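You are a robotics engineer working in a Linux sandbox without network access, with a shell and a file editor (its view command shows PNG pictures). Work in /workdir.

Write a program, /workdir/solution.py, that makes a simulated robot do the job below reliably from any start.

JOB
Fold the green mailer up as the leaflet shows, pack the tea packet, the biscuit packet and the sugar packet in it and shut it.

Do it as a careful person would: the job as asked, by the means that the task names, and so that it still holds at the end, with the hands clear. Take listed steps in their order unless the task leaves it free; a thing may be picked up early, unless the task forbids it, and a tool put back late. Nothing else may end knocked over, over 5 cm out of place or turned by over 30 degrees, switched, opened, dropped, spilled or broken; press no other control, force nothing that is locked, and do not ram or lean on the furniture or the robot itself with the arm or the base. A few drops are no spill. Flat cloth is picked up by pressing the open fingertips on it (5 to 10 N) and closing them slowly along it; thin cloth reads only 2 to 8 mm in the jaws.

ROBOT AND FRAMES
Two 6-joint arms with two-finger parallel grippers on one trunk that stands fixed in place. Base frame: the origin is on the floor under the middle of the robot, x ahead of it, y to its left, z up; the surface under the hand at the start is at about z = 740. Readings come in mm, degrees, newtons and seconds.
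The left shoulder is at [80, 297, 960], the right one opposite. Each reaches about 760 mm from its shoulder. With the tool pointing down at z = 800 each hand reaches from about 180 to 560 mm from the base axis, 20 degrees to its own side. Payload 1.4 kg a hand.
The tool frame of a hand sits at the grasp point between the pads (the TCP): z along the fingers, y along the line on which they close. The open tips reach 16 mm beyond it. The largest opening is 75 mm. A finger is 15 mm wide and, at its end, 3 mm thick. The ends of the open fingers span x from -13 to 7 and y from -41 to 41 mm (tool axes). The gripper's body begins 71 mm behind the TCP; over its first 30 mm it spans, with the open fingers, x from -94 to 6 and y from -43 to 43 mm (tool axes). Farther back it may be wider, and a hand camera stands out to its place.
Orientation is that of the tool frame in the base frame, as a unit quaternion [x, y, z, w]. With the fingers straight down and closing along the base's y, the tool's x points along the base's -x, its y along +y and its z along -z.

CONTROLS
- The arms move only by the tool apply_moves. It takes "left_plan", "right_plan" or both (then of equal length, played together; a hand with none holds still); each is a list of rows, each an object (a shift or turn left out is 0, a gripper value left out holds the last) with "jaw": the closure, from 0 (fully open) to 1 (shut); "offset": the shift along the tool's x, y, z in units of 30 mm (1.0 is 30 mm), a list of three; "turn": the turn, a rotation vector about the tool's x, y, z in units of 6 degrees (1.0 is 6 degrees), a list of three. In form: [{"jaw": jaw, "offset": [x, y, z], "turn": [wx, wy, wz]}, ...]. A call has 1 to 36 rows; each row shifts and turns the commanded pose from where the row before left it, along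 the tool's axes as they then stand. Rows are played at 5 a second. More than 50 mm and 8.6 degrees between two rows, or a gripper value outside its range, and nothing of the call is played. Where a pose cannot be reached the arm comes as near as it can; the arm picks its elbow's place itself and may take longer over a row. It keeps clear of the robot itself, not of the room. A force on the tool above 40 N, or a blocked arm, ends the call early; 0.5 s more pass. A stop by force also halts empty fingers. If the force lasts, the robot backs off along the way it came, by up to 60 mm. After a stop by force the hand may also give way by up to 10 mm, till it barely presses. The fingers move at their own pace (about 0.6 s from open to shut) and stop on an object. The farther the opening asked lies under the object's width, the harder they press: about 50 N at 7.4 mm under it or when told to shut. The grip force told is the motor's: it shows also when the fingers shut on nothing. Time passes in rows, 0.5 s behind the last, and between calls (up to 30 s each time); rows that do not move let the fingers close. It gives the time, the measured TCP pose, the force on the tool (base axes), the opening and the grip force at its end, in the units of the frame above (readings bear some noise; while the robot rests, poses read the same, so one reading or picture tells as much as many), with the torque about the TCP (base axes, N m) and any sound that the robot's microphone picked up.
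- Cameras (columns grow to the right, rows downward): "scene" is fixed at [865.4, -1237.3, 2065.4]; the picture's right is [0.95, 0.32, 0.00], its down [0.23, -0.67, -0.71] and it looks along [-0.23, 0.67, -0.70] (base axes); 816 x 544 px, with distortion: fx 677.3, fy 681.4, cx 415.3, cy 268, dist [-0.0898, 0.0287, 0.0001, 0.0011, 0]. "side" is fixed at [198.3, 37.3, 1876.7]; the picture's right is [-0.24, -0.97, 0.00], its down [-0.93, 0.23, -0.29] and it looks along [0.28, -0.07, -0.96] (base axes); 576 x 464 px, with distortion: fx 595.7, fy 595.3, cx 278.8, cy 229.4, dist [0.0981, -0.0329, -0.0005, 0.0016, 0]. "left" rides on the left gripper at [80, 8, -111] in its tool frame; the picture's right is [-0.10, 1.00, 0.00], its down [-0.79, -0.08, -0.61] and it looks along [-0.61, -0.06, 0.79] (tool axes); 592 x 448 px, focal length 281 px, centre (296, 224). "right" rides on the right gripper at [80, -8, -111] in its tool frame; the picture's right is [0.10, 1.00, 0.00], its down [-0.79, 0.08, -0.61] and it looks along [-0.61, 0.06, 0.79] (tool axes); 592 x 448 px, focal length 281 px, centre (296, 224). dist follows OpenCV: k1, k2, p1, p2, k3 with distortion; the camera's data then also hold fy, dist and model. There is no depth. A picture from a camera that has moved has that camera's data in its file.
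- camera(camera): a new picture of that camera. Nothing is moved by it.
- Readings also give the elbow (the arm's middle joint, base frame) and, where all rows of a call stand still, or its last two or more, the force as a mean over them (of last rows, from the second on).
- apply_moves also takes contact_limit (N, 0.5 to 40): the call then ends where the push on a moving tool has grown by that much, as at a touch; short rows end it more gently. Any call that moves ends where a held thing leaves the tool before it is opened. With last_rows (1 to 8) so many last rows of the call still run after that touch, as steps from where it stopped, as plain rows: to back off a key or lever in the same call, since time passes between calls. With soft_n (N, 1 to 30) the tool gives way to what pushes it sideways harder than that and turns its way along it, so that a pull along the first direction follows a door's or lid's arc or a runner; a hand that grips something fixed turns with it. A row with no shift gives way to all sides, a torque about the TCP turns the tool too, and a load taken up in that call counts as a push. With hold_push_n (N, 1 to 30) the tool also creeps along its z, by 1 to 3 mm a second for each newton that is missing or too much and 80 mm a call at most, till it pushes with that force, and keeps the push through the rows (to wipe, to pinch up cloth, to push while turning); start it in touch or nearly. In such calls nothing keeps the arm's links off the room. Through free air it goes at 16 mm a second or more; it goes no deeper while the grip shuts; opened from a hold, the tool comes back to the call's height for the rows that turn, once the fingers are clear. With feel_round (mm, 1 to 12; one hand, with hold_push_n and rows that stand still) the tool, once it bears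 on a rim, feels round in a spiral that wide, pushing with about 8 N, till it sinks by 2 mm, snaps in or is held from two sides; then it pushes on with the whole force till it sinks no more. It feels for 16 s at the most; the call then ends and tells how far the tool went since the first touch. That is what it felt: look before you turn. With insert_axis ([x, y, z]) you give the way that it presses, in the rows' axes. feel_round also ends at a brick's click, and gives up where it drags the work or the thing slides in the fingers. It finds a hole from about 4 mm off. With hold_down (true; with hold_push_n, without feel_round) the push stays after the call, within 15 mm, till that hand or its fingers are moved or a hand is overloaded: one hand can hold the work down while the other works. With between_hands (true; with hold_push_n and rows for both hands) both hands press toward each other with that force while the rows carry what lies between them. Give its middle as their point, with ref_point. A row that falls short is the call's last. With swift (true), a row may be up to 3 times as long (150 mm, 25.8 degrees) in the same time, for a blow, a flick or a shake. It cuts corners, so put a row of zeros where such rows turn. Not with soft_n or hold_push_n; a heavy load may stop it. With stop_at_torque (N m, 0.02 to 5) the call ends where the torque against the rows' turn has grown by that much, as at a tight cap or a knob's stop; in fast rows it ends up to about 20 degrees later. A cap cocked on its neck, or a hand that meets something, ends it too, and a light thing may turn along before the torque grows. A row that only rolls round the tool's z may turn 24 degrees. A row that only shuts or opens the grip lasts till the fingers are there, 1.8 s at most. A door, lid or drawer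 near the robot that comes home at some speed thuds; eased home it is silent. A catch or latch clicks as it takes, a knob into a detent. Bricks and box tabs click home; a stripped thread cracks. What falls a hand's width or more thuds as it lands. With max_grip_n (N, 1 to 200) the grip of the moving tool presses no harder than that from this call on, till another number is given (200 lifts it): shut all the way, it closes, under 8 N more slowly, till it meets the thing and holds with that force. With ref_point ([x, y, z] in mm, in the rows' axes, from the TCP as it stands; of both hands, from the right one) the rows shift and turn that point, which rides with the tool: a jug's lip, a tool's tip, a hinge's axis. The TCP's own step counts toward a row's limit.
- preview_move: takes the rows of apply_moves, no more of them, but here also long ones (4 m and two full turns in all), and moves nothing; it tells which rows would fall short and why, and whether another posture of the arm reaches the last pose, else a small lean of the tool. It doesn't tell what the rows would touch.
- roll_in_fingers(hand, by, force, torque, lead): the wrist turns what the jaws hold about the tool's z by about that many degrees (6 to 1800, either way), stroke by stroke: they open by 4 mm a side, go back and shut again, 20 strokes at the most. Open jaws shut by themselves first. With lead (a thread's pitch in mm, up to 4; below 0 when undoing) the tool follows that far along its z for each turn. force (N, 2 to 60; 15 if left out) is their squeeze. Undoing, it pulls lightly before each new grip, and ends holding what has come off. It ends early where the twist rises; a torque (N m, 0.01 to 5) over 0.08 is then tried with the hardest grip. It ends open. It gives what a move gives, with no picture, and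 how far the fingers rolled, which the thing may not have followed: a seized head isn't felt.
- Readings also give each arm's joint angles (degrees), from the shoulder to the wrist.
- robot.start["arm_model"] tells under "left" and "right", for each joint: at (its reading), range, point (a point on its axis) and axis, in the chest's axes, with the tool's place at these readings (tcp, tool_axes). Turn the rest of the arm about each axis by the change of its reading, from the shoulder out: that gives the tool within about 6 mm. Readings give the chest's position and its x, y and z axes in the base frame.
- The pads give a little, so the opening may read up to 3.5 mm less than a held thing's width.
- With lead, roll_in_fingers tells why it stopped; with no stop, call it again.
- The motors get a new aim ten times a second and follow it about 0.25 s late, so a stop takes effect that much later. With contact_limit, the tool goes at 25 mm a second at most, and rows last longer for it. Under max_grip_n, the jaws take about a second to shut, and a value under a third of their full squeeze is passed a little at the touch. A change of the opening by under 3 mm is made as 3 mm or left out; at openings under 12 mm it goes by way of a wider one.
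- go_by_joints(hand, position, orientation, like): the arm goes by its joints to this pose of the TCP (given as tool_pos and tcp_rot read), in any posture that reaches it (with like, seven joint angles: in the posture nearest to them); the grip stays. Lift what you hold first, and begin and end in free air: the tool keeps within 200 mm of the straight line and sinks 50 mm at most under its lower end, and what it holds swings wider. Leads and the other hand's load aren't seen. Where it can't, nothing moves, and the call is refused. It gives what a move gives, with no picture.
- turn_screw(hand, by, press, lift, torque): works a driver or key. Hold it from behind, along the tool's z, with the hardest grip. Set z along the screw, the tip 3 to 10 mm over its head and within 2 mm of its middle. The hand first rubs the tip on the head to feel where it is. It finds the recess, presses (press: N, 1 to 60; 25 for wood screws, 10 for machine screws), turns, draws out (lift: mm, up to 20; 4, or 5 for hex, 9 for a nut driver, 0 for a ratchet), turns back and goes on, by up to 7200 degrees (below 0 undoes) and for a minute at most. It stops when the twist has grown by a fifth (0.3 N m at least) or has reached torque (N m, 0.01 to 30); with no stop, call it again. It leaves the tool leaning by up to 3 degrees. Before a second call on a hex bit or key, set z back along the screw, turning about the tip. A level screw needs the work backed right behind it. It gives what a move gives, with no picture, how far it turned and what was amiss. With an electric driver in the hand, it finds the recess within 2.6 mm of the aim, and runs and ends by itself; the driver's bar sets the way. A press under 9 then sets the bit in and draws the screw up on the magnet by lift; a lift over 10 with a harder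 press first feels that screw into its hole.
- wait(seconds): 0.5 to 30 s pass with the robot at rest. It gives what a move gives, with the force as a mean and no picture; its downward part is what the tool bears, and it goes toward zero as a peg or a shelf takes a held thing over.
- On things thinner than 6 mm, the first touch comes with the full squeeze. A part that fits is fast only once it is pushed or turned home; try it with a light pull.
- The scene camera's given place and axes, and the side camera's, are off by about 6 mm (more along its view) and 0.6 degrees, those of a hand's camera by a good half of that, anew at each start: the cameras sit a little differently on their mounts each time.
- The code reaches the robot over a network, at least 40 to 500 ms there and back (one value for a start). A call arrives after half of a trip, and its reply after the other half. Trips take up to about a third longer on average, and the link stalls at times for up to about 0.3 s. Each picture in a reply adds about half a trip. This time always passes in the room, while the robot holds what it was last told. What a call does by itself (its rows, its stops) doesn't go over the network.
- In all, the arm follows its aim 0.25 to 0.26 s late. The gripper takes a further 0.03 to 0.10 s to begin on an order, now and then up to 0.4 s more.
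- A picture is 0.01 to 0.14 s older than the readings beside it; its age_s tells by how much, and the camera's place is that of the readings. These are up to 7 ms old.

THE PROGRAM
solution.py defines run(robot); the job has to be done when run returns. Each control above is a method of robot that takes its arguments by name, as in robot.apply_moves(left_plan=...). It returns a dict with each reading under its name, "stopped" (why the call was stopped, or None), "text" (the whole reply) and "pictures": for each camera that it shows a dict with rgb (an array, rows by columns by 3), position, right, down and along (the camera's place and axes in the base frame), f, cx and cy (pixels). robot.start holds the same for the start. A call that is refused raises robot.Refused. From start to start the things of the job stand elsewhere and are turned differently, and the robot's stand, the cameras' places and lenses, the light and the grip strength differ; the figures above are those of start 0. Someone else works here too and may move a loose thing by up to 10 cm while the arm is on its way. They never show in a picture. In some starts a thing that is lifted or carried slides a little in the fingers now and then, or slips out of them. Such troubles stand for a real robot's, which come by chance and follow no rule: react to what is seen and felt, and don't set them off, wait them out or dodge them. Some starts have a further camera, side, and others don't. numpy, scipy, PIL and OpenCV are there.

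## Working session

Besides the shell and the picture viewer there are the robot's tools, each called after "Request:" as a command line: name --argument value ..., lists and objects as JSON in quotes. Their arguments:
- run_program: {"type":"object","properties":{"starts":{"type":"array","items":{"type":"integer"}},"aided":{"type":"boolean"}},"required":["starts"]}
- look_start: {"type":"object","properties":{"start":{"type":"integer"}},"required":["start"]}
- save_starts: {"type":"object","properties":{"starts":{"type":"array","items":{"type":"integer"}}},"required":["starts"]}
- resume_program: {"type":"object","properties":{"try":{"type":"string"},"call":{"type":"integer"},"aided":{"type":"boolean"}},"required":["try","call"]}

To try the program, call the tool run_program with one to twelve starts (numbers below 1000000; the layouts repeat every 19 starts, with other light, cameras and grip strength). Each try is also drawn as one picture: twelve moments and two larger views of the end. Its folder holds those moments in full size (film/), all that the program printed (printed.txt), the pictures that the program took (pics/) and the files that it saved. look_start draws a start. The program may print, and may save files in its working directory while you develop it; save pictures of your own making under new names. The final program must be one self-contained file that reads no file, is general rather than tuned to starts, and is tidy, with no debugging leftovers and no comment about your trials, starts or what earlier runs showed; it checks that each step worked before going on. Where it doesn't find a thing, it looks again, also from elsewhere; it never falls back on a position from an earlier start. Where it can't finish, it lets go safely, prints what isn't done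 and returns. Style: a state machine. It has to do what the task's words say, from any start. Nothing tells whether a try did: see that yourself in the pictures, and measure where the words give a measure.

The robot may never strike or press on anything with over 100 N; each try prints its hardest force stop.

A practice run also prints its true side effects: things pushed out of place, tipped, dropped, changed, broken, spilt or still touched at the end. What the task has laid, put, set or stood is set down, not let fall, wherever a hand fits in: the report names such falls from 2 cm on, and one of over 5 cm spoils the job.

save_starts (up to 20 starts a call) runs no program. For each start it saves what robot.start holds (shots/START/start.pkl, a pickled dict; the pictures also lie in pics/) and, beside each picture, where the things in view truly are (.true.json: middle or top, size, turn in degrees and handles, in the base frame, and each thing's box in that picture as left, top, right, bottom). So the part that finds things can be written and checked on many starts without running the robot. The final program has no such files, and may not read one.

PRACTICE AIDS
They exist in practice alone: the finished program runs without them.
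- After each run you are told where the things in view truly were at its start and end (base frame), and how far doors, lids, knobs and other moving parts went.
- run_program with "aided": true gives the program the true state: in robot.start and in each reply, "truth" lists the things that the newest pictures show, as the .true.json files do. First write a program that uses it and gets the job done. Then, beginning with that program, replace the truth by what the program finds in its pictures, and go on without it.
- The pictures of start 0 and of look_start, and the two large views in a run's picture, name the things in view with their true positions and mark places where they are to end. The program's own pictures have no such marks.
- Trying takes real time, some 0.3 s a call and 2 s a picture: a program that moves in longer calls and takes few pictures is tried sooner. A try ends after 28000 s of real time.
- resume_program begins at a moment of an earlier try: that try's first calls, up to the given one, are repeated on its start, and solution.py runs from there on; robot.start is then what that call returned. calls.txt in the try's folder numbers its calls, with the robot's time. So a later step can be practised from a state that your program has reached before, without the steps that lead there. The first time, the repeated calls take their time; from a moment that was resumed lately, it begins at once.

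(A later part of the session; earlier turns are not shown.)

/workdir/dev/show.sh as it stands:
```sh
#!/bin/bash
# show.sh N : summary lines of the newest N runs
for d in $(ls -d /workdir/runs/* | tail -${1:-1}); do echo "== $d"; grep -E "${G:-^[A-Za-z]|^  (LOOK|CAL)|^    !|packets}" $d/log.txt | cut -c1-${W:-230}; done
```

Request:
run_program --starts '[4,8,12,13]' --aided true

```text
start 4: the program ran to its end; ended at 523 s after 274 calls; force stops 1, the hardest at 40 N; side effects: none; picture: runs/073_start4/film.png
truly, at the start (base frame, mm): green mailer middle [470.0, 54.0, 741.0], turned -46.0 degrees; tea packet middle [378.0, 435.0, 748.0], turned 65.0 degrees; green mailer inside top [473.0, 57.0, 743.0], turned -46.0 degrees; biscuit packet middle [427.0, 309.0, 748.0], turned 179.0 degrees; sugar packet middle [382.0, -350.0, 748.0], turned -48.0 degrees; green mailer left inner wall middle [325.0, 204.0, 741.0], turned to 0.0 degrees (shut 90.0, open 0.0); green mailer left wall top middle [352.0, 176.0, 741.0], turned to 0.0 degrees (shut 90.0, open 0.0); green mailer left outer wall middle [380.0, 148.0, 741.0], turned to -0.0 degrees (shut 90.0, open 0.0); green mailer left back ear middle [457.0, 203.0, 741.0], turned to 0.0 degrees (shut 90.0, open 0.0); green mailer left front ear middle [322.0, 72.0, 741.0], turned to -0.0 degrees (shut 90.0, open 0.0); green mailer left lid wing middle [530.0, 264.0, 741.0], turned to 0.0 degrees (shut 90.0, open 0.0); green mailer back wall middle [539.0, 121.0, 741.0], turned to -0.0 degrees (shut 90.0, open 0.0); green mailer front wall middle [402.0, -12.0, 741.0], turned to 0.0 degrees (shut 90.0, open 0.0); green mailer lid middle [606.0, 186.0, 741.0], turned to -0.0 degrees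 (shut 90.0, open 0.0); green mailer tuck flap middle [671.0, 249.0, 741.0], turned to -0.0 degrees (shut 90.0, open 0.0); green mailer right back ear middle [619.0, 36.0, 741.0], turned to 0.0 degrees (shut 90.0, open 0.0)
truly, at the end (base frame, mm): green mailer middle [426.0, 62.0, 742.0], turned -45.0 degrees; tea packet middle [378.0, 435.0, 748.0], turned 65.0 degrees; green mailer inside top [429.0, 65.0, 743.0], turned -45.0 degrees; biscuit packet middle [510.0, 453.0, 748.0], turned 180.0 degrees; sugar packet middle [414.0, -407.0, 748.0], turned -1.0 degrees; green mailer left wall top middle [306.0, 182.0, 742.0], turned to -0.0 degrees (shut 90.0, open 0.0); green mailer left inner wall middle [278.0, 209.0, 742.0], turned to -0.0 degrees (shut 90.0, open 0.0); green mailer left outer wall middle [334.0, 154.0, 742.0], turned to 0.1 degrees (shut 90.0, open 0.0); green mailer left back ear middle [410.0, 211.0, 742.0], turned to 0.3 degrees (shut 90.0, open 0.0); green mailer left front ear middle [277.0, 77.0, 742.0], turned to 0.0 degrees (shut 90.0, open 0.0); green mailer right front ear middle [440.0, -85.0, 755.0], turned to 29.7 degrees (shut 90.0, open 0.0); green mailer left lid wing middle [482.0, 273.0, 742.0], turned to 0.2 degrees (shut 90.0, open 0.0); green mailer back wall middle [493.0, 130.0, 742.0], turned to -0.0 degrees (shut 90.0, open 0.0); green mailer front wall middle [359.0, -6.0, 742.0], turned to 0.0 degrees (shut 90.0, open 0.0); green mailer lid middle [560.0, 196.0, 742.0], turned to 0.2 degrees (shut 90.0, open 0.0); green mailer right outer wall middle [518.0, -30.0, 742.0], turned to 0.0 degrees (shut 90.0, open 0.0)
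truly, parts that move: green mailer left inner wall turns from 90 (shut) to 0 (open) degrees: 0 at the start, 0 to 0 on the way, -0 at the end; green mailer left wall top turns from 90 (shut) to 0 (open) degrees: 0 at the start, 0 to 0 on the way, -0 at the end; green mailer left outer wall turns from 90 (shut) to 0 (open) degrees: -0 at the start, -0 to 0.1 on the way, 0.1 at the end; green mailer left back ear turns from 90 (shut) to 0 (open) degrees: 0 at the start, 0 to 0.3 on the way, 0.3 at the end; green mailer left front ear turns from 90 (shut) to 0 (open) degrees: -0 at the start, -0 to 0.1 on the way, 0 at the end; green mailer left lid wing turns from 90 (shut) to 0 (open) degrees: 0 at the start, 0 to 0.2 on the way, 0.2 at the end; green mailer back wall turns from 90 (shut) to 0 (open) degrees: -0 at the start, -0.1 to 0.7 on the way, -0 at the end; green mailer front wall turns from 90 (shut) to 0 (open) degrees: 0 at the start, -0.1 to 0.3 on the way, 0 at the end

start 8: the program ran to its end; ended at 311 s after 171 calls; force stops 0; side effects: none; picture: runs/073_start8/film.png
truly, at the start (base frame, mm): green mailer middle [398.0, 77.0, 741.0], turned -67.0 degrees; tea packet middle [440.0, 499.0, 748.0], turned -164.0 degrees; green mailer inside top [402.0, 78.0, 743.0], turned -67.0 degrees; biscuit packet middle [335.0, 408.0, 748.0], turned 163.0 degrees; sugar packet middle [503.0, -230.0, 748.0], turned -144.0 degrees; green mailer front wall middle [311.0, 39.0, 741.0], turned to -0.0 degrees (shut 90.0, open 0.0); green mailer right front ear middle [358.0, -67.0, 741.0], turned to -0.0 degrees (shut 90.0, open 0.0); green mailer left inner wall middle [315.0, 269.0, 741.0], turned to 0.0 degrees (shut 90.0,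 open 0.0); green mailer left front ear middle [266.0, 146.0, 741.0], turned to -0.0 degrees (shut 90.0, open 0.0); green mailer left wall top middle [331.0, 233.0, 741.0], turned to 0.0 degrees (shut 90.0, open 0.0); green mailer right outer wall middle [450.0, -43.0, 741.0], turned to -0.0 degrees (shut 90.0, open 0.0); green mailer left outer wall middle [347.0, 196.0, 741.0], turned to -0.0 degrees (shut 90.0, open 0.0); green mailer right wall top middle [465.0, -79.0, 741.0], turned to 0.0 degrees (shut 90.0, open 0.0); green mailer left back ear middle [438.0, 221.0, 741.0], turned to 0.0 degrees (shut 90.0, open 0.0); green mailer right inner wall middle [481.0, -115.0, 741.0], turned to 0.0 degrees (shut 90.0, open 0.0); green mailer back wall middle [486.0, 115.0, 741.0], turned to -0.0 degrees (shut 90.0, open 0.0)
truly, at the end (base frame, mm): green mailer middle [402.0, 47.0, 742.0], turned -54.0 degrees; tea packet middle [439.0, 503.0, 748.0], turned -165.0 degrees; green mailer inside top [405.0, 49.0, 743.0], turned -54.0 degrees; biscuit packet middle [390.0, 442.0, 756.0], turned -179.0 degrees; sugar packet middle [489.0, -410.0, 748.0], turned 179.0 degrees; green mailer left wall top middle [303.0, 185.0, 742.0], turned to -0.0 degrees (shut 90.0, open 0.0); green mailer left inner wall middle [280.0, 216.0, 742.0], turned to -0.0 degrees (shut 90.0, open 0.0); green mailer left back ear middle [408.0, 195.0, 756.0], turned to 0.1 degrees (shut 90.0, open 0.0); green mailer left outer wall middle [326.0, 152.0, 742.0], turned to 0.0 degrees (shut 90.0, open 0.0); green mailer left lid wing middle [483.0, 240.0, 793.0], turned to 0.2 degrees (shut 90.0, open 0.0); green mailer right front ear middle [393.0, -100.0, 753.0], turned to 25.0 degrees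 (shut 90.0, open 0.0); green mailer left front ear middle [258.0, 86.0, 742.0], turned to 0.0 degrees (shut 90.0, open 0.0); green mailer back wall middle [477.0, 101.0, 756.0], turned to 23.5 degrees (shut 90.0, open 0.0); green mailer front wall middle [325.0, -9.0, 742.0], turned to -0.1 degrees (shut 90.0, open 0.0); green mailer lid middle [547.0, 152.0, 793.0], turned to -0.1 degrees (shut 90.0, open 0.0); green mailer right outer wall middle [478.0, -58.0, 742.0], turned to 0.0 degrees (shut 90.0, open 0.0)
truly, parts that move: green mailer front wall turns from 90 (shut) to 0 (open) degrees: -0 at the start, -0.2 to 1.1 on the way, -0.1 at the end; green mailer right front ear turns from 90 (shut) to 0 (open) degrees: -0 at the start, -0 to 60.3 on the way, 25 at the end; green mailer left inner wall turns from 90 (shut) to 0 (open) degrees: 0 at the start, 0 to 0 on the way, -0 at the end; green mailer left front ear turns from 90 (shut) to 0 (open) degrees: -0 at the start, -0 to -0 on the way, 0 at the end; green mailer left wall top turns from 90 (shut) to 0 (open) degrees: 0 at the start, 0 to 0 on the way, -0 at the end; green mailer right outer wall turns from 90 (shut) to 0 (open) degrees: -0 at the start, -0 to 0.6 on the way, 0 at the end; green mailer left outer wall turns from 90 (shut) to 0 (open) degrees: -0 at the start, -0 to 0.9 on the way, 0 at the end; green mailer right wall top turns from 90 (shut) to 0 (open) degrees: 0 at the start, 0 to 0 on the way, -0 at the end

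start 12: the program ran to its end; ended at 364 s after 199 calls; force stops 0; side effects: none; picture: runs/073_start12/film.png
truly, at the start (base frame, mm): green mailer middle [408.0, 50.0, 741.0], turned -90.0 degrees; tea packet middle [303.0, 476.0, 748.0], turned 45.0 degrees; green mailer inside top [412.0, 50.0, 743.0], turned -90.0 degrees; biscuit packet middle [433.0, 354.0, 748.0], turned -27.0 degrees; sugar packet middle [297.0, -202.0, 748.0], turned -116.0 degrees; green mailer right front ear middle [314.0, -67.0, 741.0], turned to -0.0 degrees (shut 90.0, open 0.0); green mailer front wall middle [313.0, 49.0, 741.0], turned to -0.0 degrees (shut 90.0, open 0.0); green mailer right outer wall middle [408.0, -80.0, 741.0], turned to -0.0 degrees (shut 90.0, open 0.0); green mailer left inner wall middle [407.0, 259.0, 741.0], turned to 0.0 degrees (shut 90.0, open 0.0); green mailer right wall top middle [408.0, -120.0, 741.0], turned to 0.0 degrees (shut 90.0, open 0.0); green mailer left wall top middle [407.0, 220.0, 741.0], turned to 0.0 degrees (shut 90.0, open 0.0); green mailer left front ear middle [313.0, 166.0, 741.0], turned to -0.0 degrees (shut 90.0, open 0.0); green mailer right inner wall middle [408.0, -159.0, 741.0], turned to 0.0 degrees (shut 90.0, open 0.0); green mailer left outer wall middle [407.0, 180.0, 741.0], turned to -0.0 degrees (shut 90.0, open 0.0); green mailer right back ear middle [502.0, -66.0, 741.0], turned to 0.0 degrees (shut 90.0, open 0.0); green mailer back wall middle [503.0, 50.0, 741.0], turned to -0.0 degrees (shut 90.0, open 0.0)
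truly, at the end (base frame, mm): green mailer middle [424.0, 51.0, 741.0], turned -51.0 degrees; tea packet middle [393.0, 449.0, 748.0], turned 1.0 degrees; green mailer inside top [427.0, 53.0, 743.0], turned -51.0 degrees; biscuit packet middle [512.0, 446.0, 748.0], turned 1.0 degrees; sugar packet middle [392.0, -413.0, 748.0], turned -180.0 degrees; green mailer left lid wing middle [417.0, 185.0, 870.0], turned to 0.1 degrees (shut 90.0, open 0.0); green mailer left back ear middle [408.0, 185.0, 776.0], turned to -20.3 degrees (shut 90.0, open 0.0); green mailer tuck flap middle [504.0, 114.0, 957.0], turned to -1.2 degrees (shut 90.0, open 0.0); green mailer lid middle [486.0, 100.0, 870.0], turned to -9.9 degrees (shut 90.0, open 0.0); green mailer left wall top middle [318.0, 183.0, 742.0], turned to -0.0 degrees (shut 90.0, open 0.0); green mailer left inner wall middle [294.0, 214.0, 742.0], turned to -0.0 degrees (shut 90.0, open 0.0); green mailer left outer wall middle [343.0, 152.0, 742.0], turned to 0.0 degrees (shut 90.0, open 0.0); green mailer left front ear middle [278.0, 83.0, 744.0], turned to 0.1 degrees (shut 90.0, open 0.0); green mailer right front ear middle [421.0, -95.0, 758.0], turned to 34.4 degrees (shut 90.0, open 0.0); green mailer back wall middle [473.0, 89.0, 778.0], turned to 85.6 degrees (shut 90.0, open 0.0); green mailer front wall middle [350.0, -9.0, 744.0], turned to 3.3 degrees (shut 90.0, open 0.0)
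truly, parts that move: green mailer right front ear turns from 90 (shut) to 0 (open) degrees: -0 at the start, -0 to 83.3 on the way, 34.4 at the end; green mailer front wall turns from 90 (shut) to 0 (open) degrees: -0 at the start, -0 to 6.7 on the way, 3.3 at the end; green mailer right outer wall turns from 90 (shut) to 0 (open) degrees: -0 at the start, -0 to 0.1 on the way, 0 at the end; green mailer left inner wall turns from 90 (shut) to 0 (open) degrees: 0 at the start, 0 to 0 on the way, -0 at the end; green mailer right wall top turns from 90 (shut) to 0 (open) degrees: 0 at the start, 0 to 0.1 on the way, 0 at the end; green mailer left wall top turns from 90 (shut) to 0 (open) degrees: 0 at the start, 0 to 0 on the way, -0 at the end; green mailer left front ear turns from 90 (shut) to 0 (open) degrees: -0 at the start, -0 to 0.1 on the way, 0.1 at the end; green mailer right inner wall turns from 90 (shut) to 0 (open) degrees: 0 at the start, 0 to 0 on the way, -0 at the end

start 13: the program ran to its end; ended at 301 s after 156 calls; force stops 0; side effects: none; picture: runs/073_start13/film.png
truly, at the start (base frame, mm): green mailer middle [421.0, 25.0, 741.0], turned -101.0 degrees; tea packet middle [420.0, 459.0, 748.0], turned -10.0 degrees; green mailer inside top [425.0, 24.0, 743.0], turned -101.0 degrees; biscuit packet middle [582.0, 301.0, 748.0], turned 170.0 degrees; sugar packet middle [393.0, -291.0, 748.0], turned -59.0 degrees; green mailer right front ear middle [306.0, -71.0, 741.0], turned to -0.0 degrees (shut 90.0, open 0.0); green mailer left front ear middle [352.0, 157.0, 741.0], turned to -0.0 degrees (shut 90.0, open 0.0); green mailer right outer wall middle [396.0, -103.0, 741.0], turned to -0.0 degrees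 (shut 90.0, open 0.0); green mailer right wall top middle [388.0, -142.0, 741.0], turned to 0.0 degrees (shut 90.0, open 0.0); green mailer front wall middle [328.0, 43.0, 741.0], turned to 0.0 degrees (shut 90.0, open 0.0); green mailer right inner wall middle [381.0, -180.0, 741.0], turned to 0.0 degrees (shut 90.0, open 0.0); green mailer left wall top middle [455.0, 191.0, 741.0], turned to 0.0 degrees (shut 90.0, open 0.0); green mailer left inner wall middle [462.0, 230.0, 741.0], turned to 0.0 degrees (shut 90.0, open 0.0); green mailer left outer wall middle [447.0, 152.0, 741.0], turned to -0.0 degrees (shut 90.0, open 0.0); green mailer right back ear middle [491.0, -108.0, 741.0], turned to 0.0 degrees (shut 90.0, open 0.0); green mailer back wall middle [515.0, 6.0, 741.0], turned to -0.0 degrees (shut 90.0, open 0.0)
truly, at the end (base frame, mm): green mailer middle [414.0, 46.0, 742.0], turned -53.0 degrees; tea packet middle [420.0, 459.0, 748.0], turned -10.0 degrees; green mailer inside top [417.0, 48.0, 743.0], turned -53.0 degrees; biscuit packet middle [511.0, 533.0, 748.0], turned -179.0 degrees; sugar packet middle [392.0, -406.0, 748.0], turned 0.0 degrees; green mailer left wall top middle [312.0, 181.0, 742.0], turned to 0.5 degrees (shut 90.0, open 0.0); green mailer left inner wall middle [288.0, 213.0, 742.0], turned to 0.1 degrees (shut 90.0, open 0.0); green mailer left back ear middle [415.0, 192.0, 761.0], turned to 0.1 degrees (shut 90.0, open 0.0); green mailer left outer wall middle [336.0, 149.0, 742.0], turned to 0.2 degrees (shut 90.0, open 0.0); green mailer left lid wing middle [483.0, 234.0, 812.0], turned to 0.2 degrees (shut 90.0, open 0.0); green mailer right front ear middle [407.0, -102.0, 752.0], turned to 24.0 degrees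 (shut 90.0, open 0.0); green mailer left front ear middle [269.0, 82.0, 742.0], turned to 0.0 degrees (shut 90.0, open 0.0); green mailer back wall middle [486.0, 100.0, 761.0], turned to 32.8 degrees (shut 90.0, open 0.0); green mailer lid middle [549.0, 147.0, 812.0], turned to -0.0 degrees (shut 90.0, open 0.0); green mailer front wall middle [338.0, -12.0, 742.0], turned to -0.1 degrees (shut 90.0, open 0.0); green mailer right outer wall middle [492.0, -58.0, 742.0], turned to 0.2 degrees (shut 90.0, open 0.0)
truly, parts that move: green mailer right front ear turns from 90 (shut) to 0 (open) degrees: -0 at the start, -0 to 58.7 on the way, 24 at the end; green mailer left front ear turns from 90 (shut) to 0 (open) degrees: -0 at the start, -0 to 0.1 on the way, 0 at the end; green mailer right outer wall turns from 90 (shut) to 0 (open) degrees: -0 at the start, -0 to 0.6 on the way, 0.2 at the end; green mailer right wall top turns from 90 (shut) to 0 (open) degrees: 0 at the start, 0 to 0.1 on the way, 0 at the end; green mailer front wall turns from 90 (shut) to 0 (open) degrees: 0 at the start, -0.1 to 1 on the way, -0.1 at the end; green mailer right inner wall turns from 90 (shut) to 0 (open) degrees: 0 at the start, -0.1 to 0 on the way, -0.1 at the end; green mailer left wall top turns from 90 (shut) to 0 (open) degrees: 0 at the start, 0 to 0.6 on the way, 0.5 at the end; green mailer left inner wall turns from 90 (shut) to 0 (open) degrees: 0 at the start, 0 to 0.1 on the way, 0.1 at the end
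```

```bash
cd /workdir; G='^[A-RT-Za-z]|^  (LOOK|CAL)|^    !|errors' W=200 dev/show.sh 4
```

```text
== /workdir/runs/073_start12
  CAL 12 conf 0.88 box (408.0, 50.0, 741.0, -90.0, 0) err [-4.9  1.2] 0.1 | 
   errors [ 0.7 -0.  -0.5 -0.4  1.5 -0.4 -5.2  0.6  4.8  0.1  1.3  1.2 -0.3 -0.1 -0.1] [ 0.6 -0.6 -0.2  1.   1.  -0.4  2.2  1.9  1.9  0.5 -0.6  3.8 -0.  -0.2 -0.1]
  LOOK 0.3s 54 conf 0.90 box (408.0, 50.0, 741.0, -90.0, 0) err [-6.8  1.9] 0.2 | 
  LOOK 0.4s 61 conf 0.91 box (422.0, 53.0, 742.0, -55.0, 0) err [-6.1  1.3] 0.0 | 
  LOOK 0.4s 68 conf 0.90 box (425.0, 52.0, 742.0, -52.0, 0) err [-7.2  1.3] -0.3 | 
  CAL 89 conf 0.87 box (425.0, 52.0, 742.0, -52.0, 0) err [-6.2  1.7] -0.3 | 
   errors [ 0.4 -0.2 -0.7 -0.1  1.6 -0.6 -5.5 -0.9  2.8 -0.8  1.1  1.3 -0.3  0.1 -0.2] [ 0.4 -0.6  0.3  0.4  1.2 -0.8  1.1  3.   3.6 -0.  -0.6  3.8 -0.1 -0.1  0.2]
  LOOK 0.5s 111 conf 0.92 box (424.0, 52.0, 742.0, -52.0, 0) err [-5.8  1. ] -0.2 | RFear=25
  LOOK 0.6s 131 conf 0.98 box (421.0, 51.0, 742.0, -53.0, 0) err [-6.3 -0.6] -0.0 | back=52 RFear=21
  LOOK 0.6s 157 conf 0.90 box (421.0, 50.0, 741.0, -53.0, 0) err [-5.4  0.6] 0.3 | back=88 lid=-10 LBear=-20 RFear=21 RBear?=-23(+18)
  LOOK 0.7s 171 conf 0.91 box (424.0, 51.0, 741.0, -51.0, 0) err [-6.3  1.8] -0.3 | back=86 lid=-10 LBear=-20 RFear=46 RBear?=-23(+11)
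  LOOK 0.7s 185 conf 0.97 box (424.0, 51.0, 741.0, -51.0, 0) err [-6.3  1.6] -0.2 | back=86 lid=-10 LBear=-20 RFear=34 RBear?=-23
  LOOK 0.7s 199 conf 0.97 box (424.0, 51.0, 741.0, -51.0, 0) err [-6.   1.6] -0.1 | back=86 lid=-10 LBear=-20 RFear=34 RBear?=-23
GIVEUP front_wall GiveUp('could not break the front crease')
END 199 t 364 16:12:24 {'find the flat mailer': 1, 'put the tea packet aside': 1, 'put the biscuit packet aside': 1, 'put the sugar packet aside': 1, 'move the blank into place': 2, 'lift a corner of 
== /workdir/runs/073_start13
  CAL 12 conf 0.90 box (421.0, 25.0, 741.0, -101.0, 0) err [-2.2 -2. ] -0.4 | 
   errors [ 0.3 -0.2 -0.3 -0.7  0.3 -1.3 -3.3 -1.4  4.8  0.9  1.6  0.5 -0.  -0.4  0.2] [  0.7  -0.3  -0.7  -3.2   2.5   1.3 -16.4  -0.    3.4  -1.7  -1.4   0.5  -0.2  -0.1  -0.1]
  LOOK 0.3s 42 conf 0.88 box (421.0, 25.0, 741.0, -101.0, 0) err [-3.8 -1.2] -0.4 | 
  LOOK 0.4s 48 conf 0.91 box (428.0, 48.0, 742.0, -55.0, 0) err [-4.2 -2. ] 0.4 | 
  LOOK 0.4s 54 conf 0.90 box (425.0, 53.0, 741.0, -51.0, 0) err [-4.7 -2.4] 0.4 | 
  CAL 75 conf 0.86 box (425.0, 53.0, 741.0, -51.0, 0) err [-3.2 -1.7] 0.3 | 
   errors [ 0.2 -0.3 -0.3 -0.7  0.4 -1.6 -3.4 -2.5  4.  -0.3  1.2  0.7 -0.1 -0.1 -0.1] [  0.7  -0.2  -0.2  -3.7   2.7   0.9 -16.7   0.9   6.5  -2.1  -0.8   0.7  -0.    0.    0.3]
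  LOOK 0.4s 96 conf 0.93 box (425.0, 53.0, 742.0, -51.0, 0) err [-4.  -2.3] 0.3 | RFear=27
  LOOK 0.6s 116 conf 0.97 box (421.0, 51.0, 742.0, -51.0, 0) err [-3.7 -3.1] -0.5 | back=33 RFear=23
  LOOK 0.6s 136 conf 0.98 box (417.0, 47.0, 742.0, -52.0, 0) err [-4.4 -2. ] -0.6 | back=32 RFear=24
  LOOK 0.7s 156 conf 0.97 box (414.0, 46.0, 742.0, -53.0, 0) err [-3.9 -2.9] -0.1 | back=33 RFear=24
GIVEUP back_wall GiveUp('could not break the back crease')
END 156 t 301 16:10:26 {'find the flat mailer': 1, 'put the biscuit packet aside': 1, 'put the sugar packet aside': 1, 'move the blank into place': 2, 'lift a corner of the blank': 1, 'break the back 
== /workdir/runs/073_start4
  CAL 12 conf 0.85 box (470.0, 54.0, 741.0, -46.0, 0) err [-1.5 -2.7] 0.1 | 
   errors [ 0.6 -0.5 -0.5 -1.2  1.5  2.4 -6.6 -2.3  2.5  5.8  0.4 -0.7 -0.1 -0.5  0.1] [  0.3  -1.4  -0.1  -4.   -0.3  -2.2 -15.4  -4.8   1.6  -0.1   0.    0.5   0.5  -0.5   0.3]
  LOOK 0.3s 65 conf 0.89 box (470.0, 54.0, 741.0, -46.0, 0) err [-5.5 -5.5] 0.2 | 
  LOOK 0.4s 72 conf 0.90 box (436.0, 57.0, 742.0, -45.0, 0) err [-5.3 -4.8] 0.4 | 
    ! 75 stopped in row 14 (right hand): the arm was blocked (hand on something outside); the commanded pose is now the measured one
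place_blank: stopped in row 14 (right hand): the arm was blocked (hand on something outside); the commanded pose is now the measured one
  LOOK 0.3s 84 conf 0.90 box (436.0, 58.0, 742.0, -45.0, 0) err [-5.7 -6.1] 0.1 | 
  LOOK 0.4s 93 conf 0.91 box (433.0, 58.0, 742.0, -45.0, 0) err [-4.8 -5.5] 0.1 | 
  LOOK 0.4s 102 conf 0.90 box (433.0, 58.0, 741.0, -45.0, 0) err [-5.4 -5.5] -0.0 | 
    ! 105 stopped in row 13 (right hand): the arm was blocked (hand on something outside); the commanded pose is now the measured one
place_blank: stopped in row 13 (right hand): the arm was blocked (hand on something outside); the commanded pose is now the measured one
  LOOK 0.3s 114 conf 0.91 box (433.0, 59.0, 742.0, -45.0, 0) err [-5.4 -7.2] -0.2 | 
  LOOK 0.4s 123 conf 0.90 box (432.0, 59.0, 741.0, -45.0, 0) err [-4.7 -5.9] -0.0 | 
    ! 126 stopped in row 14 (right hand): the arm was blocked (hand on something outside); the commanded pose is now the measured one
place_blank: stopped in row 14 (right hand): the arm was blocked (hand on something outside); the commanded pose is now the measured one
  LOOK 0.3s 135 conf 0.91 box (432.0, 59.0, 742.0, -45.0, 0) err [-4.7 -6.1] -0.2 | 
  LOOK 0.4s 144 conf 0.90 box (432.0, 59.0, 742.0, -45.0, 0) err [-4.9 -5.2] 0.0 | 
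  LOOK 0.4s 153 conf 0.91 box (431.0, 59.0, 741.0, -45.0, 0) err [-4.5 -5.3] -0.1 | 
  CAL 174 conf 0.85 box (431.0, 59.0, 741.0, -45.0, 0) err [-1.1 -4.8] 0.0 | 
   errors [ 0.3 -0.6 -0.  -1.6  1.6  2.  -7.3 -5.8  3.6  4.9 -0.1 -0.6 -0.2 -0.3 -0.2] [ -0.1  -0.7  -0.1  -5.1   0.   -2.6 -19.9  -2.1   3.6  -1.5  -1.6   0.8  -0.1  -0.1   0.3]
  LOOK 0.5s 189 conf 0.91 box (430.0, 63.0, 742.0, -44.0, 0) err [-2.8 -4.6] 0.3 | 
    ! 194 stopped in row 7 (right hand): the force on the tool passed its limit at 40 N (the readings are from after the stop); the commanded pose is now the measured one
  LOOK 0.5s 214 conf 0.92 box (430.0, 64.0, 742.0, -44.0, 0) err [-3.2 -5.6] 0.4 | RFear=39
  LOOK 0.6s 234 conf 0.92 box (429.0, 64.0, 742.0, -44.0, 0) err [-2.9 -6.5] 0.2 | RFear=30
  LOOK 0.6s 254 conf 0.91 box (427.0, 62.0, 742.0, -44.0, 0) err [-3.  -6.6] -0.3 | RFear=30
  LOOK 0.6s 274 conf 0.92 box (426.0, 62.0, 742.0, -45.0, 0) err [-3.3 -6. ] 0.3 | RFear=30
GIVEUP back_wall GiveUp('could not break the back crease')
END 274 t 523 16:15:37 {'find the flat mailer': 1, 'put the sugar packet aside': 2, 'put the biscuit packet aside': 1, 'move the blank into place': 9, 'go on without stops': 3, 'lift a corner of the b
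== /workdir/runs/073_start8
  CAL 12 conf 0.54 box (398.0, 77.0, 741.0, -67.0, 0) err [-9.4 -6.2] 0.4 | 
   errors [-0.4 -0.5  0.5  4.4  0.4 -3.1 16.5 -8.7 -2.4  0.2 -4.5  0.  -2.  -0.8 -0.7] [ 0.2 -0.3 -0.5 -0.3  0.7 -1.1 -8.  -3.   4.3  0.4  0.4 -2.5 -0.1 -0.4 -0.2]
  LOOK 0.3s 47 conf 0.65 box (398.0, 77.0, 741.0, -67.0, 0) err [-6.4 -3.5] 0.8 | 
  LOOK 0.4s 56 conf 0.53 box (414.0, 61.0, 742.0, -55.0, 0) err [-5.4 -4.8] 0.5 | 
  LOOK 0.4s 68 conf 0.60 box (421.0, 60.0, 741.0, -50.0, 0) err [-5.6 -4.1] 0.3 | 
  CAL 89 conf 0.87 box (421.0, 60.0, 741.0, -50.0, 0) err [-7.7 -4.8] 0.1 | 
   errors [ -0.1  -0.6   0.    6.9   1.9  -1.3  22.4 -13.6  -4.7  -2.8   1.    0.1  -0.1   0.2  -0.2] [ 0.3 -0.2  0.1 -1.   1.1 -1.4 -7.1 -2.3  7.3 -0.2 -0.  -2.2 -0.3 -0.3  0. ]
  LOOK 0.4s 111 conf 0.93 box (420.0, 61.0, 742.0, -50.0, 0) err [-7.9 -6. ] 0.1 | RFear=28(+3)
  LOOK 0.7s 131 conf 0.95 box (415.0, 57.0, 742.0, -52.0, 0) err [-8.9 -6.3] 0.7 | back=21 RFear=24
  LOOK 0.7s 151 conf 0.95 box (406.0, 50.0, 742.0, -53.0, 0) err [-7.9 -6.4] 0.1 | back=22 RFear=24
  LOOK 0.7s 171 conf 0.96 box (402.0, 47.0, 742.0, -54.0, 0) err [-7.8 -6.4] 0.1 | back=24 RFear=25
GIVEUP back_wall GiveUp('could not break the back crease')
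END 171 t 311 16:10:47 {'find the flat mailer': 1, 'put the biscuit packet aside': 1, 'put the sugar packet aside': 1, 'move the blank into place': 2, 'lift a corner of the blank': 1, 'break the back 
```

```bash
cd /workdir; sed -n '/STATE place_blank/,/STATE calibrate/p' runs/073_start4/log.txt | head -36 | cut -c1-200; echo; sed -n '/STATE back_wall/,$p' runs/073_start4/log.txt | head -56 | cut -c1-190
```

```text
STATE place_blank call 62 t 92 clock 16:03:39
   63 views_from:1002<look:1015  l at[202 -9 200] e[-1 1 0] F[-1 3 1] w0 r at[67 -273 200] e[-3 2 0] F[2 1 1] w0 | 
  LOOK 0.3s 65 conf 0.89 box (470.0, 54.0, 741.0, -46.0, 0) err [-5.5 -5.5] 0.2 | 
   66 drag_blank:1243<place_blank:1696  l at[77 110 57] e[1 -3 -5] F[2 -1 0] w0 r at[76 -34 57] e[0 -2 -5] F[-1 -5 1] w0 | 
   67 drag_blank:1244<place_blank:1696  l at[75 114 7] e[-1 1 4] F[0 0 3] w0 r at[76 -31 10] e[0 2 7] F[0 -2 4] w0 | 
   68 drag_blank:1245<place_blank:1696  l at[97 92 10] e[-12 13 5] F[-2 6 8] w0 r at[55 -49 13] e[15 20 8] F[6 4 9] w0 | box(441,58,741,-45,0)
STATE place_blank call 69 t 106 clock 16:04:01
   70 views_from:1002<look:1015  l at[172 22 200] e[5 -4 0] F[0 0 0] w0 r at[109 -231 202] e[-2 2 2] F[1 2 1] w0 | box(436,57,742,-45,0)
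  LOOK 0.4s 72 conf 0.90 box (436.0, 57.0, 742.0, -45.0, 0) err [-5.3 -4.8] 0.4 | 
   73 drag_blank:1243<place_blank:1696  l at[76 114 58] e[1 1 -4] F[2 -1 0] w0 r at[74 -36 57] e[-1 -2 -5] F[-1 -4 0] w0 | 
   74 drag_blank:1244<place_blank:1696  l at[75 115 7] e[-1 2 4] F[3 0 6] w0 r at[77 -31 9] e[2 2 6] F[0 -1 5] w0 | 
    ! 75 stopped in row 14 (right hand): the arm was blocked (hand on something outside); the commanded pose is now the measured one
   77 drag_blank:1245<place_blank:1696  l at[75 116 8] e[0 0 0] F[1 1 1] w0 r at[75 -31 9] e[0 0 0] F[-1 -1 2] w0 | 
place_blank: stopped in row 14 (right hand): the arm was blocked (hand on something outside); the commanded pose is now the measured one
   80 back_off:1863  l at[70 111 13] e[-5 -4 5] F[0 -1 1] w25 r at[72 -25 15] e[-3 6 6] F[-1 -1 0] w25 | 
   81 back_off:1864  l at[105 112 62] e[-1 2 3] F[-3 2 -2] w25 r at[69 -63 61] e[0 3 2] F[1 3 -1] w25 | 
STATE place_blank call 81 t 127 clock 16:04:38
   82 views_from:1002<look:1015  l at[179 18 202] e[4 -3 2] F[1 0 -2] w0 r at[92 -252 205] e[0 -1 5] F[-2 0 -1] w0 | 
  LOOK 0.3s 84 conf 0.90 box (436.0, 58.0, 742.0, -45.0, 0) err [-5.7 -6.1] 0.1 | 
   85 drag_blank:1243<place_blank:1696  l at[76 113 58] e[0 0 -4] F[2 -1 0] w0 r at[74 -37 58] e[-1 -4 -4] F[0 -3 1] w0 | 
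   86 drag_blank:1244<place_blank:1696  l at[75 113 7] e[-1 0 4] F[2 0 6] w0 r at[77 -34 9] e[1 -1 6] F[1 -1 4] w0 | 
   87 drag_blank:1245<place_blank:1696  l at[71 115 10] e[-9 12 5] F[-1 5 11] w0 r at[78 -31 13] e[13 17 8] F[5 5 10] w0 | 
STATE place_blank call 90 t 143 clock 16:05:03
   91 views_from:1002<look:1015  l at[172 24 200] e[5 -2 0] F[-2 2 1] w0 r at[107 -234 202] e[-3 -1 2] F[1 2 1] w0 | box(433,58,742,-45,0)
  LOOK 0.4s 93 conf 0.91 box (433.0, 58.0, 742.0, -45.0, 0) err [-4.8 -5.5] 0.1 | 
   94 drag_blank:1243<place_blank:1696  l at[76 113 57] e[1 0 -5] F[2 -2 0] w0 r at[75 -35 57] e[0 -2 -5] F[0 -4 1] w0 | 
   95 drag_blank:1244<place_blank:1696  l at[75 115 7] e[-1 2 4] F[2 0 6] w0 r at[77 -32 9] e[2 1 6] F[0 -2 5] w0 | 
   96 drag_blank:1245<place_blank:1696  l at[70 116 10] e[-9 12 5] F[0 6 11] w0 r at[78 -29 13] e[12 18 8] F[4 3 10] w0 | 
STATE place_blank call 99 t 160 clock 16:05:35
   100 views_from:1002<look:1015  l at[170 23 202] e[3 -3 2] F[-2 1 1] w0 r at[110 -231 200] e[0 2 0] F[0 3 1] w0 | 
  LOOK 0.4s 102 conf 0.90 box (433.0, 58.0, 741.0, -45.0, 0) err [-5.4 -5.5] -0.0 | 
   103 drag_blank:1243<place_blank:1696  l at[75 112 57] e[-1 -1 -5] F[2 -2 1] w0 r at[77 -34 57] e[1 -1 -5] F[-1 -4 1] w0 | 
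   104 drag_blank:1244<place_blank:1696  l at[75 115 7] e[0 2 4] F[1 -1 6] w0 r at[77 -32 9] e[2 1 6] F[1 -3 6] w0 | 
    ! 105 stopped in row 13 (right hand): the arm was blocked (hand on something outside); the commanded pose is now the measured one
   107 drag_blank:1245<place_blank:1696  l at[75 113 8] e[0 0 0] F[0 -1 2] w0 r at[79 -32 10] e[0 0 0] F[0 -1 2] w0 | 
place_blank: stopped in row 13 (right hand): the arm was blocked (hand on something outside); the commanded pose is now the measured one

STATE back_wall call 174 t 286 clock 16:09:35
   175 pry_ear:1259<ear_as_handle:1711  l at[58 -91 58] e[3 1 -2] F[3 0 -1] w0 r at[137 -92 56] e[1 0 -7] F[-1 -1 0] w40 | 
   176 press:1218<pry_ear:1260  l at[56 -91 44] e[1 1 -2] F[0 -1 1] w0 | 
   177 press:1219<pry_ear:1260  l at[55 -92 9] e[0 0 5] F[1 1 4] w0 | 
   178 press:1220<pry_ear:1260  l at[53 -91 9] e[-2 1 3] F[0 0 24] w0 | 
   179 pry_ear:1261<ear_as_handle:1711  r at[129 -111 7] e[-7 -19 5] F[-2 -9 6] w40 | 
   180 pry_ear:1262<ear_as_handle:1711  r at[129 -110 8] e[-7 -18 3] F[-2 -9 6] w40 | 
   181 pry_ear:1264<ear_as_handle:1711  r at[125 -111 7] e[1 -19 0] F[5 2 3] w40 | 
   182 pry_ear:1265<ear_as_handle:1711  r at[123 -112 7] e[-1 -20 0] F[10 -10 6] w41 l at[53 -92 9] e[-2 0 3] F[5 1 20] w0 | 
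   183 pry_ear:1269<ear_as_handle:1711  r at[121 -108 10] e[-1 -16 -9] F[13 -2 -1] w41 | box(431,61,742,-45,0)
   184 pry_ear:1269<ear_as_handle:1711  r at[121 -107 14] e[0 -15 -7] F[13 -2 0] w41 | RFear=7
   185 pry_ear:1269<ear_as_handle:1711  r at[57 -90 27] e[-63 2 2] F[-1 1 -1] w40 | RFear=0 box(430,63,742,-44,0)
   186 pry_ear:1275<ear_as_handle:1711  r at[128 -89 61] e[0 3 -16] F[0 2 0] w40 l at[55 -91 9] e[0 1 3] F[0 0 26] w0 | 
STATE back_wall call 186 t 310 clock 16:10:12
   187 views_from:1002<look:1015  l at[175 18 199] e[1 -1 -1] F[0 -1 -2] w0 r at[90 -252 191] e[-5 -2 -9] F[-1 0 -2] w0 | 
  LOOK 0.5s 189 conf 0.91 box (430.0, 63.0, 742.0, -44.0, 0) err [-2.8 -4.6] 0.3 | 
   190 pry_ear:1259<ear_as_handle:1711  l at[56 -92 57] e[1 0 -3] F[2 0 1] w0 r at[142 -82 56] e[6 10 -7] F[-2 -4 0] w40 | 
   191 press:1218<pry_ear:1260  l at[58 -92 44] e[3 0 -2] F[0 0 2] w0 | 
   192 press:1219<pry_ear:1260  l at[56 -93 8] e[1 -1 4] F[2 1 5] w0 | 
   193 press:1220<pry_ear:1260  l at[54 -90 9] e[-1 2 3] F[1 0 25] w0 | 
    ! 194 stopped in row 7 (right hand): the force on the tool passed its limit at 40 N (the readings are from after the stop); the commanded pose is now the measured one
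   197 pry_ear:1261<ear_as_handle:1711  l at[54 -92 9] e[-1 0 3] F[2 0 27] w0 | 
   198 pry_ear:1261<ear_as_handle:1711  r at[135 -96 6] e[-1 -4 4] F[-2 -6 6] w40 | 
   198 pry_ear:1261<ear_as_handle:1711  r at[135 -96 6] e[-1 -4 4] F[-2 -6 6] w40 | 
   199 pry_ear:1262<ear_as_handle:1711  r at[135 -96 7] e[-1 -4 2] F[-1 -3 5] w40 | 
   200 pry_ear:1264<ear_as_handle:1711  r at[129 -98 6] e[4 -6 0] F[5 4 3] w40 | 
   201 pry_ear:1265<ear_as_handle:1711  r at[124 -98 7] e[0 -6 1] F[11 -7 6] w41 l at[55 -92 9] e[0 0 3] F[6 1 20] w0 | 
   202 pry_ear:1269<ear_as_handle:1711  r at[123 -97 11] e[0 -5 -6] F[14 1 -3] w41 | RFear=4
   203 pry_ear:1269<ear_as_handle:1711  r at[123 -97 17] e[1 -5 -5] F[11 1 0] w41 | RFear=11
   204 pry_ear:1269<ear_as_handle:1711  r at[122 -97 18] e[2 -5 -10] F[14 1 1] w41 | 
   205 pry_ear:1269<ear_as_handle:1711  r at[123 -97 19] e[3 -5 -11] F[15 1 -1] w41 | 
   206 pry_ear:1269<ear_as_handle:1711  r at[122 -98 21] e[3 -6 -8] F[14 1 1] w41 | RFear=15
   207 pry_ear:1269<ear_as_handle:1711  r at[120 -97 27] e[2 -5 -6] F[14 -2 2] w41 | RFear=21
   208 pry_ear:1269<ear_as_handle:1711  r at[115 -98 37] e[0 -6 0] F[12 0 4] w41 | RFear=33
   209 pry_ear:1269<ear_as_handle:1711  r at[105 -99 49] e[-3 -7 4] F[11 2 7] w41 | RFear=50
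   210 pry_ear:1269<ear_as_handle:1711  r at[80 -98 63] e[-15 -6 8] F[4 4 10] w40 | RFear=81
   211 pry_ear:1275<ear_as_handle:1711  r at[141 -83 65] e[11 9 -12] F[-1 -3 0] w40 l at[55 -92 8] e[0 0 2] F[2 0 27] w0 | RFear=39
STATE back_wall call 211 t 353 clock 16:11:19
   212 views_from:1002<look:1015  l at[170 21 198] e[1 0 -2] F[0 -1 -2] w0 r at[91 -255 193] e[-3 -1 -7] F[-1 0 -2] w0 | 
  LOOK 0.5s 214 conf 0.92 box (430.0, 64.0, 742.0, -44.0, 0) err [-3.2 -5.6] 0.4 | RFear=39
   215 press:1218<break_back_crease:1313  l at[34 103 39] e[4 -1 -8] F[1 -3 0] w0 | 
   216 press:1219<break_back_crease:1313  l at[30 99 8] e[0 -5 3] F[2 -2 3] w0 | 
   217 press:1220<break_back_crease:1313  l at[30 102 8] e[0 -2 1] F[0 0 17] w0 | 
   218 fork_under_ear:1287<break_back_crease:1314  r at[131 -130 82] e[-4 -1 -4] F[-3 0 2] w60 | 
   219 fork_under_ear:1288<break_back_crease:1314  r at[130 -129 35] e[-5 -2 -2] F[-3 -2 2] w60 | 
   220 fork_under_ear:1289<break_back_crease:1314  r at[131 -128 30] e[-4 -3 4] F[-1 -7 9] w59 | 
   221 fork_under_ear:1291<break_back_crease:1314  r at[132 -127 35] e[-4 -2 3] F[1 1 -3] w60 | 
   222 fork_under_ear:1292<break_back_crease:1314  r at[127 -94 31] e[0 -2 -1] F[0 -1 2] w60 | 
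   223 fork_under_ear:1293<break_back_crease:1314  r at[92 -94 31] e[-3 1 -2] F[3 0 -2] w60 | RFear=53
   224 break_back_crease:1315<back_wall:1726  r at[94 144 170] e[-1 3 -1] F[-2 -5 0] w60 | 
   225 wait 8 w0,60 | 
   226 break_back_crease:1318<back_wall:1726  r at[93 -36 143] e[-2 0 -1] F[1 3 -1] w60 | RFear=39
   227 break_back_crease:1319<back_wall:1726  r at[68 -30 126] e[-2 -3 -3] F[-2 -3 0] w60 | 
   228 break_back_crease:1320<back_wall:1726  r at[71 -28 126] e[1 -1 -3] F[-2 -3 -1] w24 | 
   229 break_back_crease:1321<back_wall:1726  l at[229 131 101] e[-1 1 1] F[-1 2 -1] w0 | 
   230 break_back_crease:1323<back_wall:1726  r at[68 -98 21] e[-2 1 0] F[0 1 1] w24 | RFear=25
```

```bash
cd /workdir; sed -n '/STATE back_wall/,$p' runs/073_start8/log.txt | head -44 | cut -c1-170; echo; sed -n '/STATE front_wall/,$p' runs/073_start12/log.txt | head -16 | cut -c1-170
```

```text
STATE back_wall call 89 t 119 clock 16:04:41
   90 pry_ear:1259<ear_as_handle:1711  l at[57 -94 60] e[2 -2 0] F[2 0 1] w0 r at[137 -95 61] e[1 -3 -2] F[-1 -5 0] w40 | 
   91 press:1218<pry_ear:1260  l at[54 -92 45] e[-1 0 -1] F[0 -1 1] w0 | 
   92 press:1219<pry_ear:1260  l at[54 -93 8] e[-1 -1 4] F[1 1 7] w0 | 
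   93 press:1220<pry_ear:1260  l at[51 -95 7] e[-4 -3 0] F[-1 -2 23] w0 | 
   94 pry_ear:1261<ear_as_handle:1711  r at[137 -90 7] e[1 2 5] F[1 0 7] w40 | 
   95 pry_ear:1262<ear_as_handle:1711  r at[137 -90 6] e[1 2 2] F[0 1 8] w40 | 
   96 pry_ear:1264<ear_as_handle:1711  r at[132 -89 8] e[7 3 2] F[5 5 3] w40 | 
   97 pry_ear:1265<ear_as_handle:1711  r at[120 -89 9] e[-5 3 2] F[13 5 3] w41 l at[51 -92 8] e[-4 0 2] F[4 -1 20] w0 | 
   98 pry_ear:1269<ear_as_handle:1711  r at[119 -89 12] e[0 3 -6] F[14 5 -2] w41 | RFear=3
   99 pry_ear:1269<ear_as_handle:1711  r at[119 -89 13] e[1 3 -10] F[13 3 -2] w41 | 
   100 pry_ear:1269<ear_as_handle:1711  r at[119 -89 17] e[1 3 -7] F[12 2 0] w41 | RFear=8
   101 pry_ear:1269<ear_as_handle:1711  r at[117 -89 24] e[1 3 -4] F[13 1 0] w41 | RFear=16
   102 pry_ear:1269<ear_as_handle:1711  r at[115 -89 29] e[3 3 -5] F[12 2 2] w41 | RFear=21
   103 pry_ear:1269<ear_as_handle:1711  r at[108 -89 42] e[-1 3 3] F[11 1 5] w41 | RFear=37
   104 pry_ear:1269<ear_as_handle:1711  r at[106 -89 45] e[7 3 -4] F[11 3 5] w41 | RFear=41
   105 pry_ear:1269<ear_as_handle:1711  r at[101 -90 49] e[5 2 -2] F[9 4 7] w41 | RFear=49
   106 pry_ear:1269<ear_as_handle:1711  r at[100 -89 51] e[9 3 -4] F[10 4 7] w41 | RFear=51
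   107 pry_ear:1269<ear_as_handle:1711  r at[93 -89 56] e[4 3 0] F[8 1 8] w41 | RFear=60
   108 pry_ear:1275<ear_as_handle:1711  r at[132 -94 77] e[7 -2 -1] F[-2 -4 0] w40 l at[52 -95 7] e[-3 -3 1] F[-2 -2 22] w0 | RFear=28
STATE back_wall call 108 t 150 clock 16:05:44
   109 views_from:1002<look:1015  l at[165 13 199] e[2 -2 -1] F[-1 -1 -2] w0 r at[129 -227 200] e[2 2 0] F[1 3 1] w0 | 
  LOOK 0.4s 111 conf 0.93 box (420.0, 61.0, 742.0, -50.0, 0) err [-7.9 -6. ] 0.1 | RFear=28(+3)
   112 press:1218<break_back_crease:1313  l at[31 102 45] e[1 -2 -2] F[2 -3 1] w0 | 
   113 press:1219<break_back_crease:1313  l at[31 103 6] e[1 -1 1] F[1 -1 2] w0 | 
   114 press:1220<break_back_crease:1313  l at[30 105 4] e[0 1 -4] F[0 -1 13] w0 | 
   115 fork_under_ear:1287<break_back_crease:1314  r at[138 -126 86] e[3 2 0] F[0 1 0] w60 | 
   116 fork_under_ear:1288<break_back_crease:1314  r at[134 -128 35] e[-1 -1 -2] F[0 -2 2] w60 | 
   117 fork_under_ear:1289<break_back_crease:1314  r at[135 -126 33] e[0 -1 7] F[0 -7 10] w60 | 
   118 fork_under_ear:1291<break_back_crease:1314  r at[131 -127 36] e[-4 -2 2] F[1 0 -3] w60 | 
   119 fork_under_ear:1292<break_back_crease:1314  r at[129 -91 34] e[2 1 0] F[1 -3 2] w60 | 
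   120 fork_under_ear:1293<break_back_crease:1314  r at[90 -94 35] e[-5 1 0] F[3 0 -2] w60 | RFear=33 back=2 box(420,61,743,-51,2)
   121 break_back_crease:1315<back_wall:1726  r at[96 142 163] e[1 1 -9] F[-1 -5 0] w60 | back=21 box(422,64,763,-51,21)
   122 wait 8 w0,60 | 
   123 break_back_crease:1318<back_wall:1726  r at[94 -36 142] e[-1 0 -2] F[1 2 -2] w60 | 
   124 break_back_crease:1319<back_wall:1726  r at[70 -30 125] e[0 -2 -4] F[-1 -3 0] w60 | 
   125 break_back_crease:1320<back_wall:1726  r at[71 -26 128] e[1 1 -1] F[2 3 -1] w25 | 
   126 break_back_crease:1321<back_wall:1726  l at[231 127 100] e[1 -3 0] F[0 2 -1] w0 | 
   127 break_back_crease:1323<back_wall:1726  r at[72 -96 22] e[2 4 1] F[0 -1 3] w25 | RFear=17 box(418,61,742,-51,0)
   128 break_back_crease:1324<back_wall:1726  r at[75 -145 65] e[0 0 0] F[0 -2 -1] w25 | RFear=24 box(415,57,742,-52,0)
STATE back_wall call 128 t 203 clock 16:07:34
   129 views_from:1002<look:1015  l at[163 14 200] e[0 -3 0] F[1 0 -2] w0 r at[128 -231 202] e[0 -3 2] F[0 0 0] w0 | 
  LOOK 0.7s 131 conf 0.95 box (415.0, 57.0, 742.0, -52.0, 0) err [-8.9 -6.3] 0.7 | back=21 RFear=24
   132 press:1218<break_back_crease:1313  l at[32 102 44] e[2 -2 -3] F[2 -3 1] w0 | 

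STATE front_wall call 157 t 272 clock 16:10:01
   158 press:1218<break_front_crease:1354  l at[15 -1 42] e[0 -1 -4] F[4 -1 1] w0 | 
   159 press:1219<break_front_crease:1354  l at[15 1 8] e[0 1 3] F[1 -2 6] w0 | 
   160 press:1220<break_front_crease:1354  l at[12 2 9] e[-3 2 2] F[-1 -1 22] w0 | 
   161 fork_under_ear:1287<break_front_crease:1355  r at[137 -123 92] e[2 6 5] F[0 -1 1] w59 | 
   162 fork_under_ear:1288<break_front_crease:1355  r at[134 -125 36] e[-1 1 0] F[0 -1 3] w59 | 
   163 fork_under_ear:1289<break_front_crease:1355  r at[134 -126 32] e[-2 -2 6] F[3 -7 11] w59 | 
   164 fork_under_ear:1291<break_front_crease:1355  r at[130 -128 34] e[-5 -4 0] F[-1 -1 -3] w59 | 
   165 fork_under_ear:1292<break_front_crease:1355  r at[128 -92 34] e[1 0 0] F[-1 -1 2] w59 | 
   166 fork_under_ear:1293<break_front_crease:1355  r at[92 -94 35] e[5 1 -1] F[5 -1 -2] w60 | RFear=42 fron=3
   167 break_front_crease:1356<front_wall:1742  r at[96 -48 67] e[11 3 -10] F[2 -3 0] w60 | RFear=83 fron=7 box(424,51,741,-51,0)
   168 break_front_crease:1357<front_wall:1742  r at[86 -138 68] e[0 0 -1] F[0 2 -3] w59 | RFear=46 fron=3 back=86
STATE front_wall call 168 t 298 clock 16:10:41
   169 views_from:1002<look:1015  l at[168 7 200] e[-1 -1 0] F[-2 2 1] w0 r at[131 -226 201] e[-2 -4 1] F[1 1 -2] w0 | 
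  LOOK 0.7s 171 conf 0.91 box (424.0, 51.0, 741.0, -51.0, 0) err [-6.3  1.8] -0.3 | back=86 lid=-10 LBear=-20 RFear=46 RBear?=-23(+11)
   172 press:1218<break_front_crease:1354  l at[14 1 43] e[-1 1 -3] F[3 -1 0] w0 | 
```

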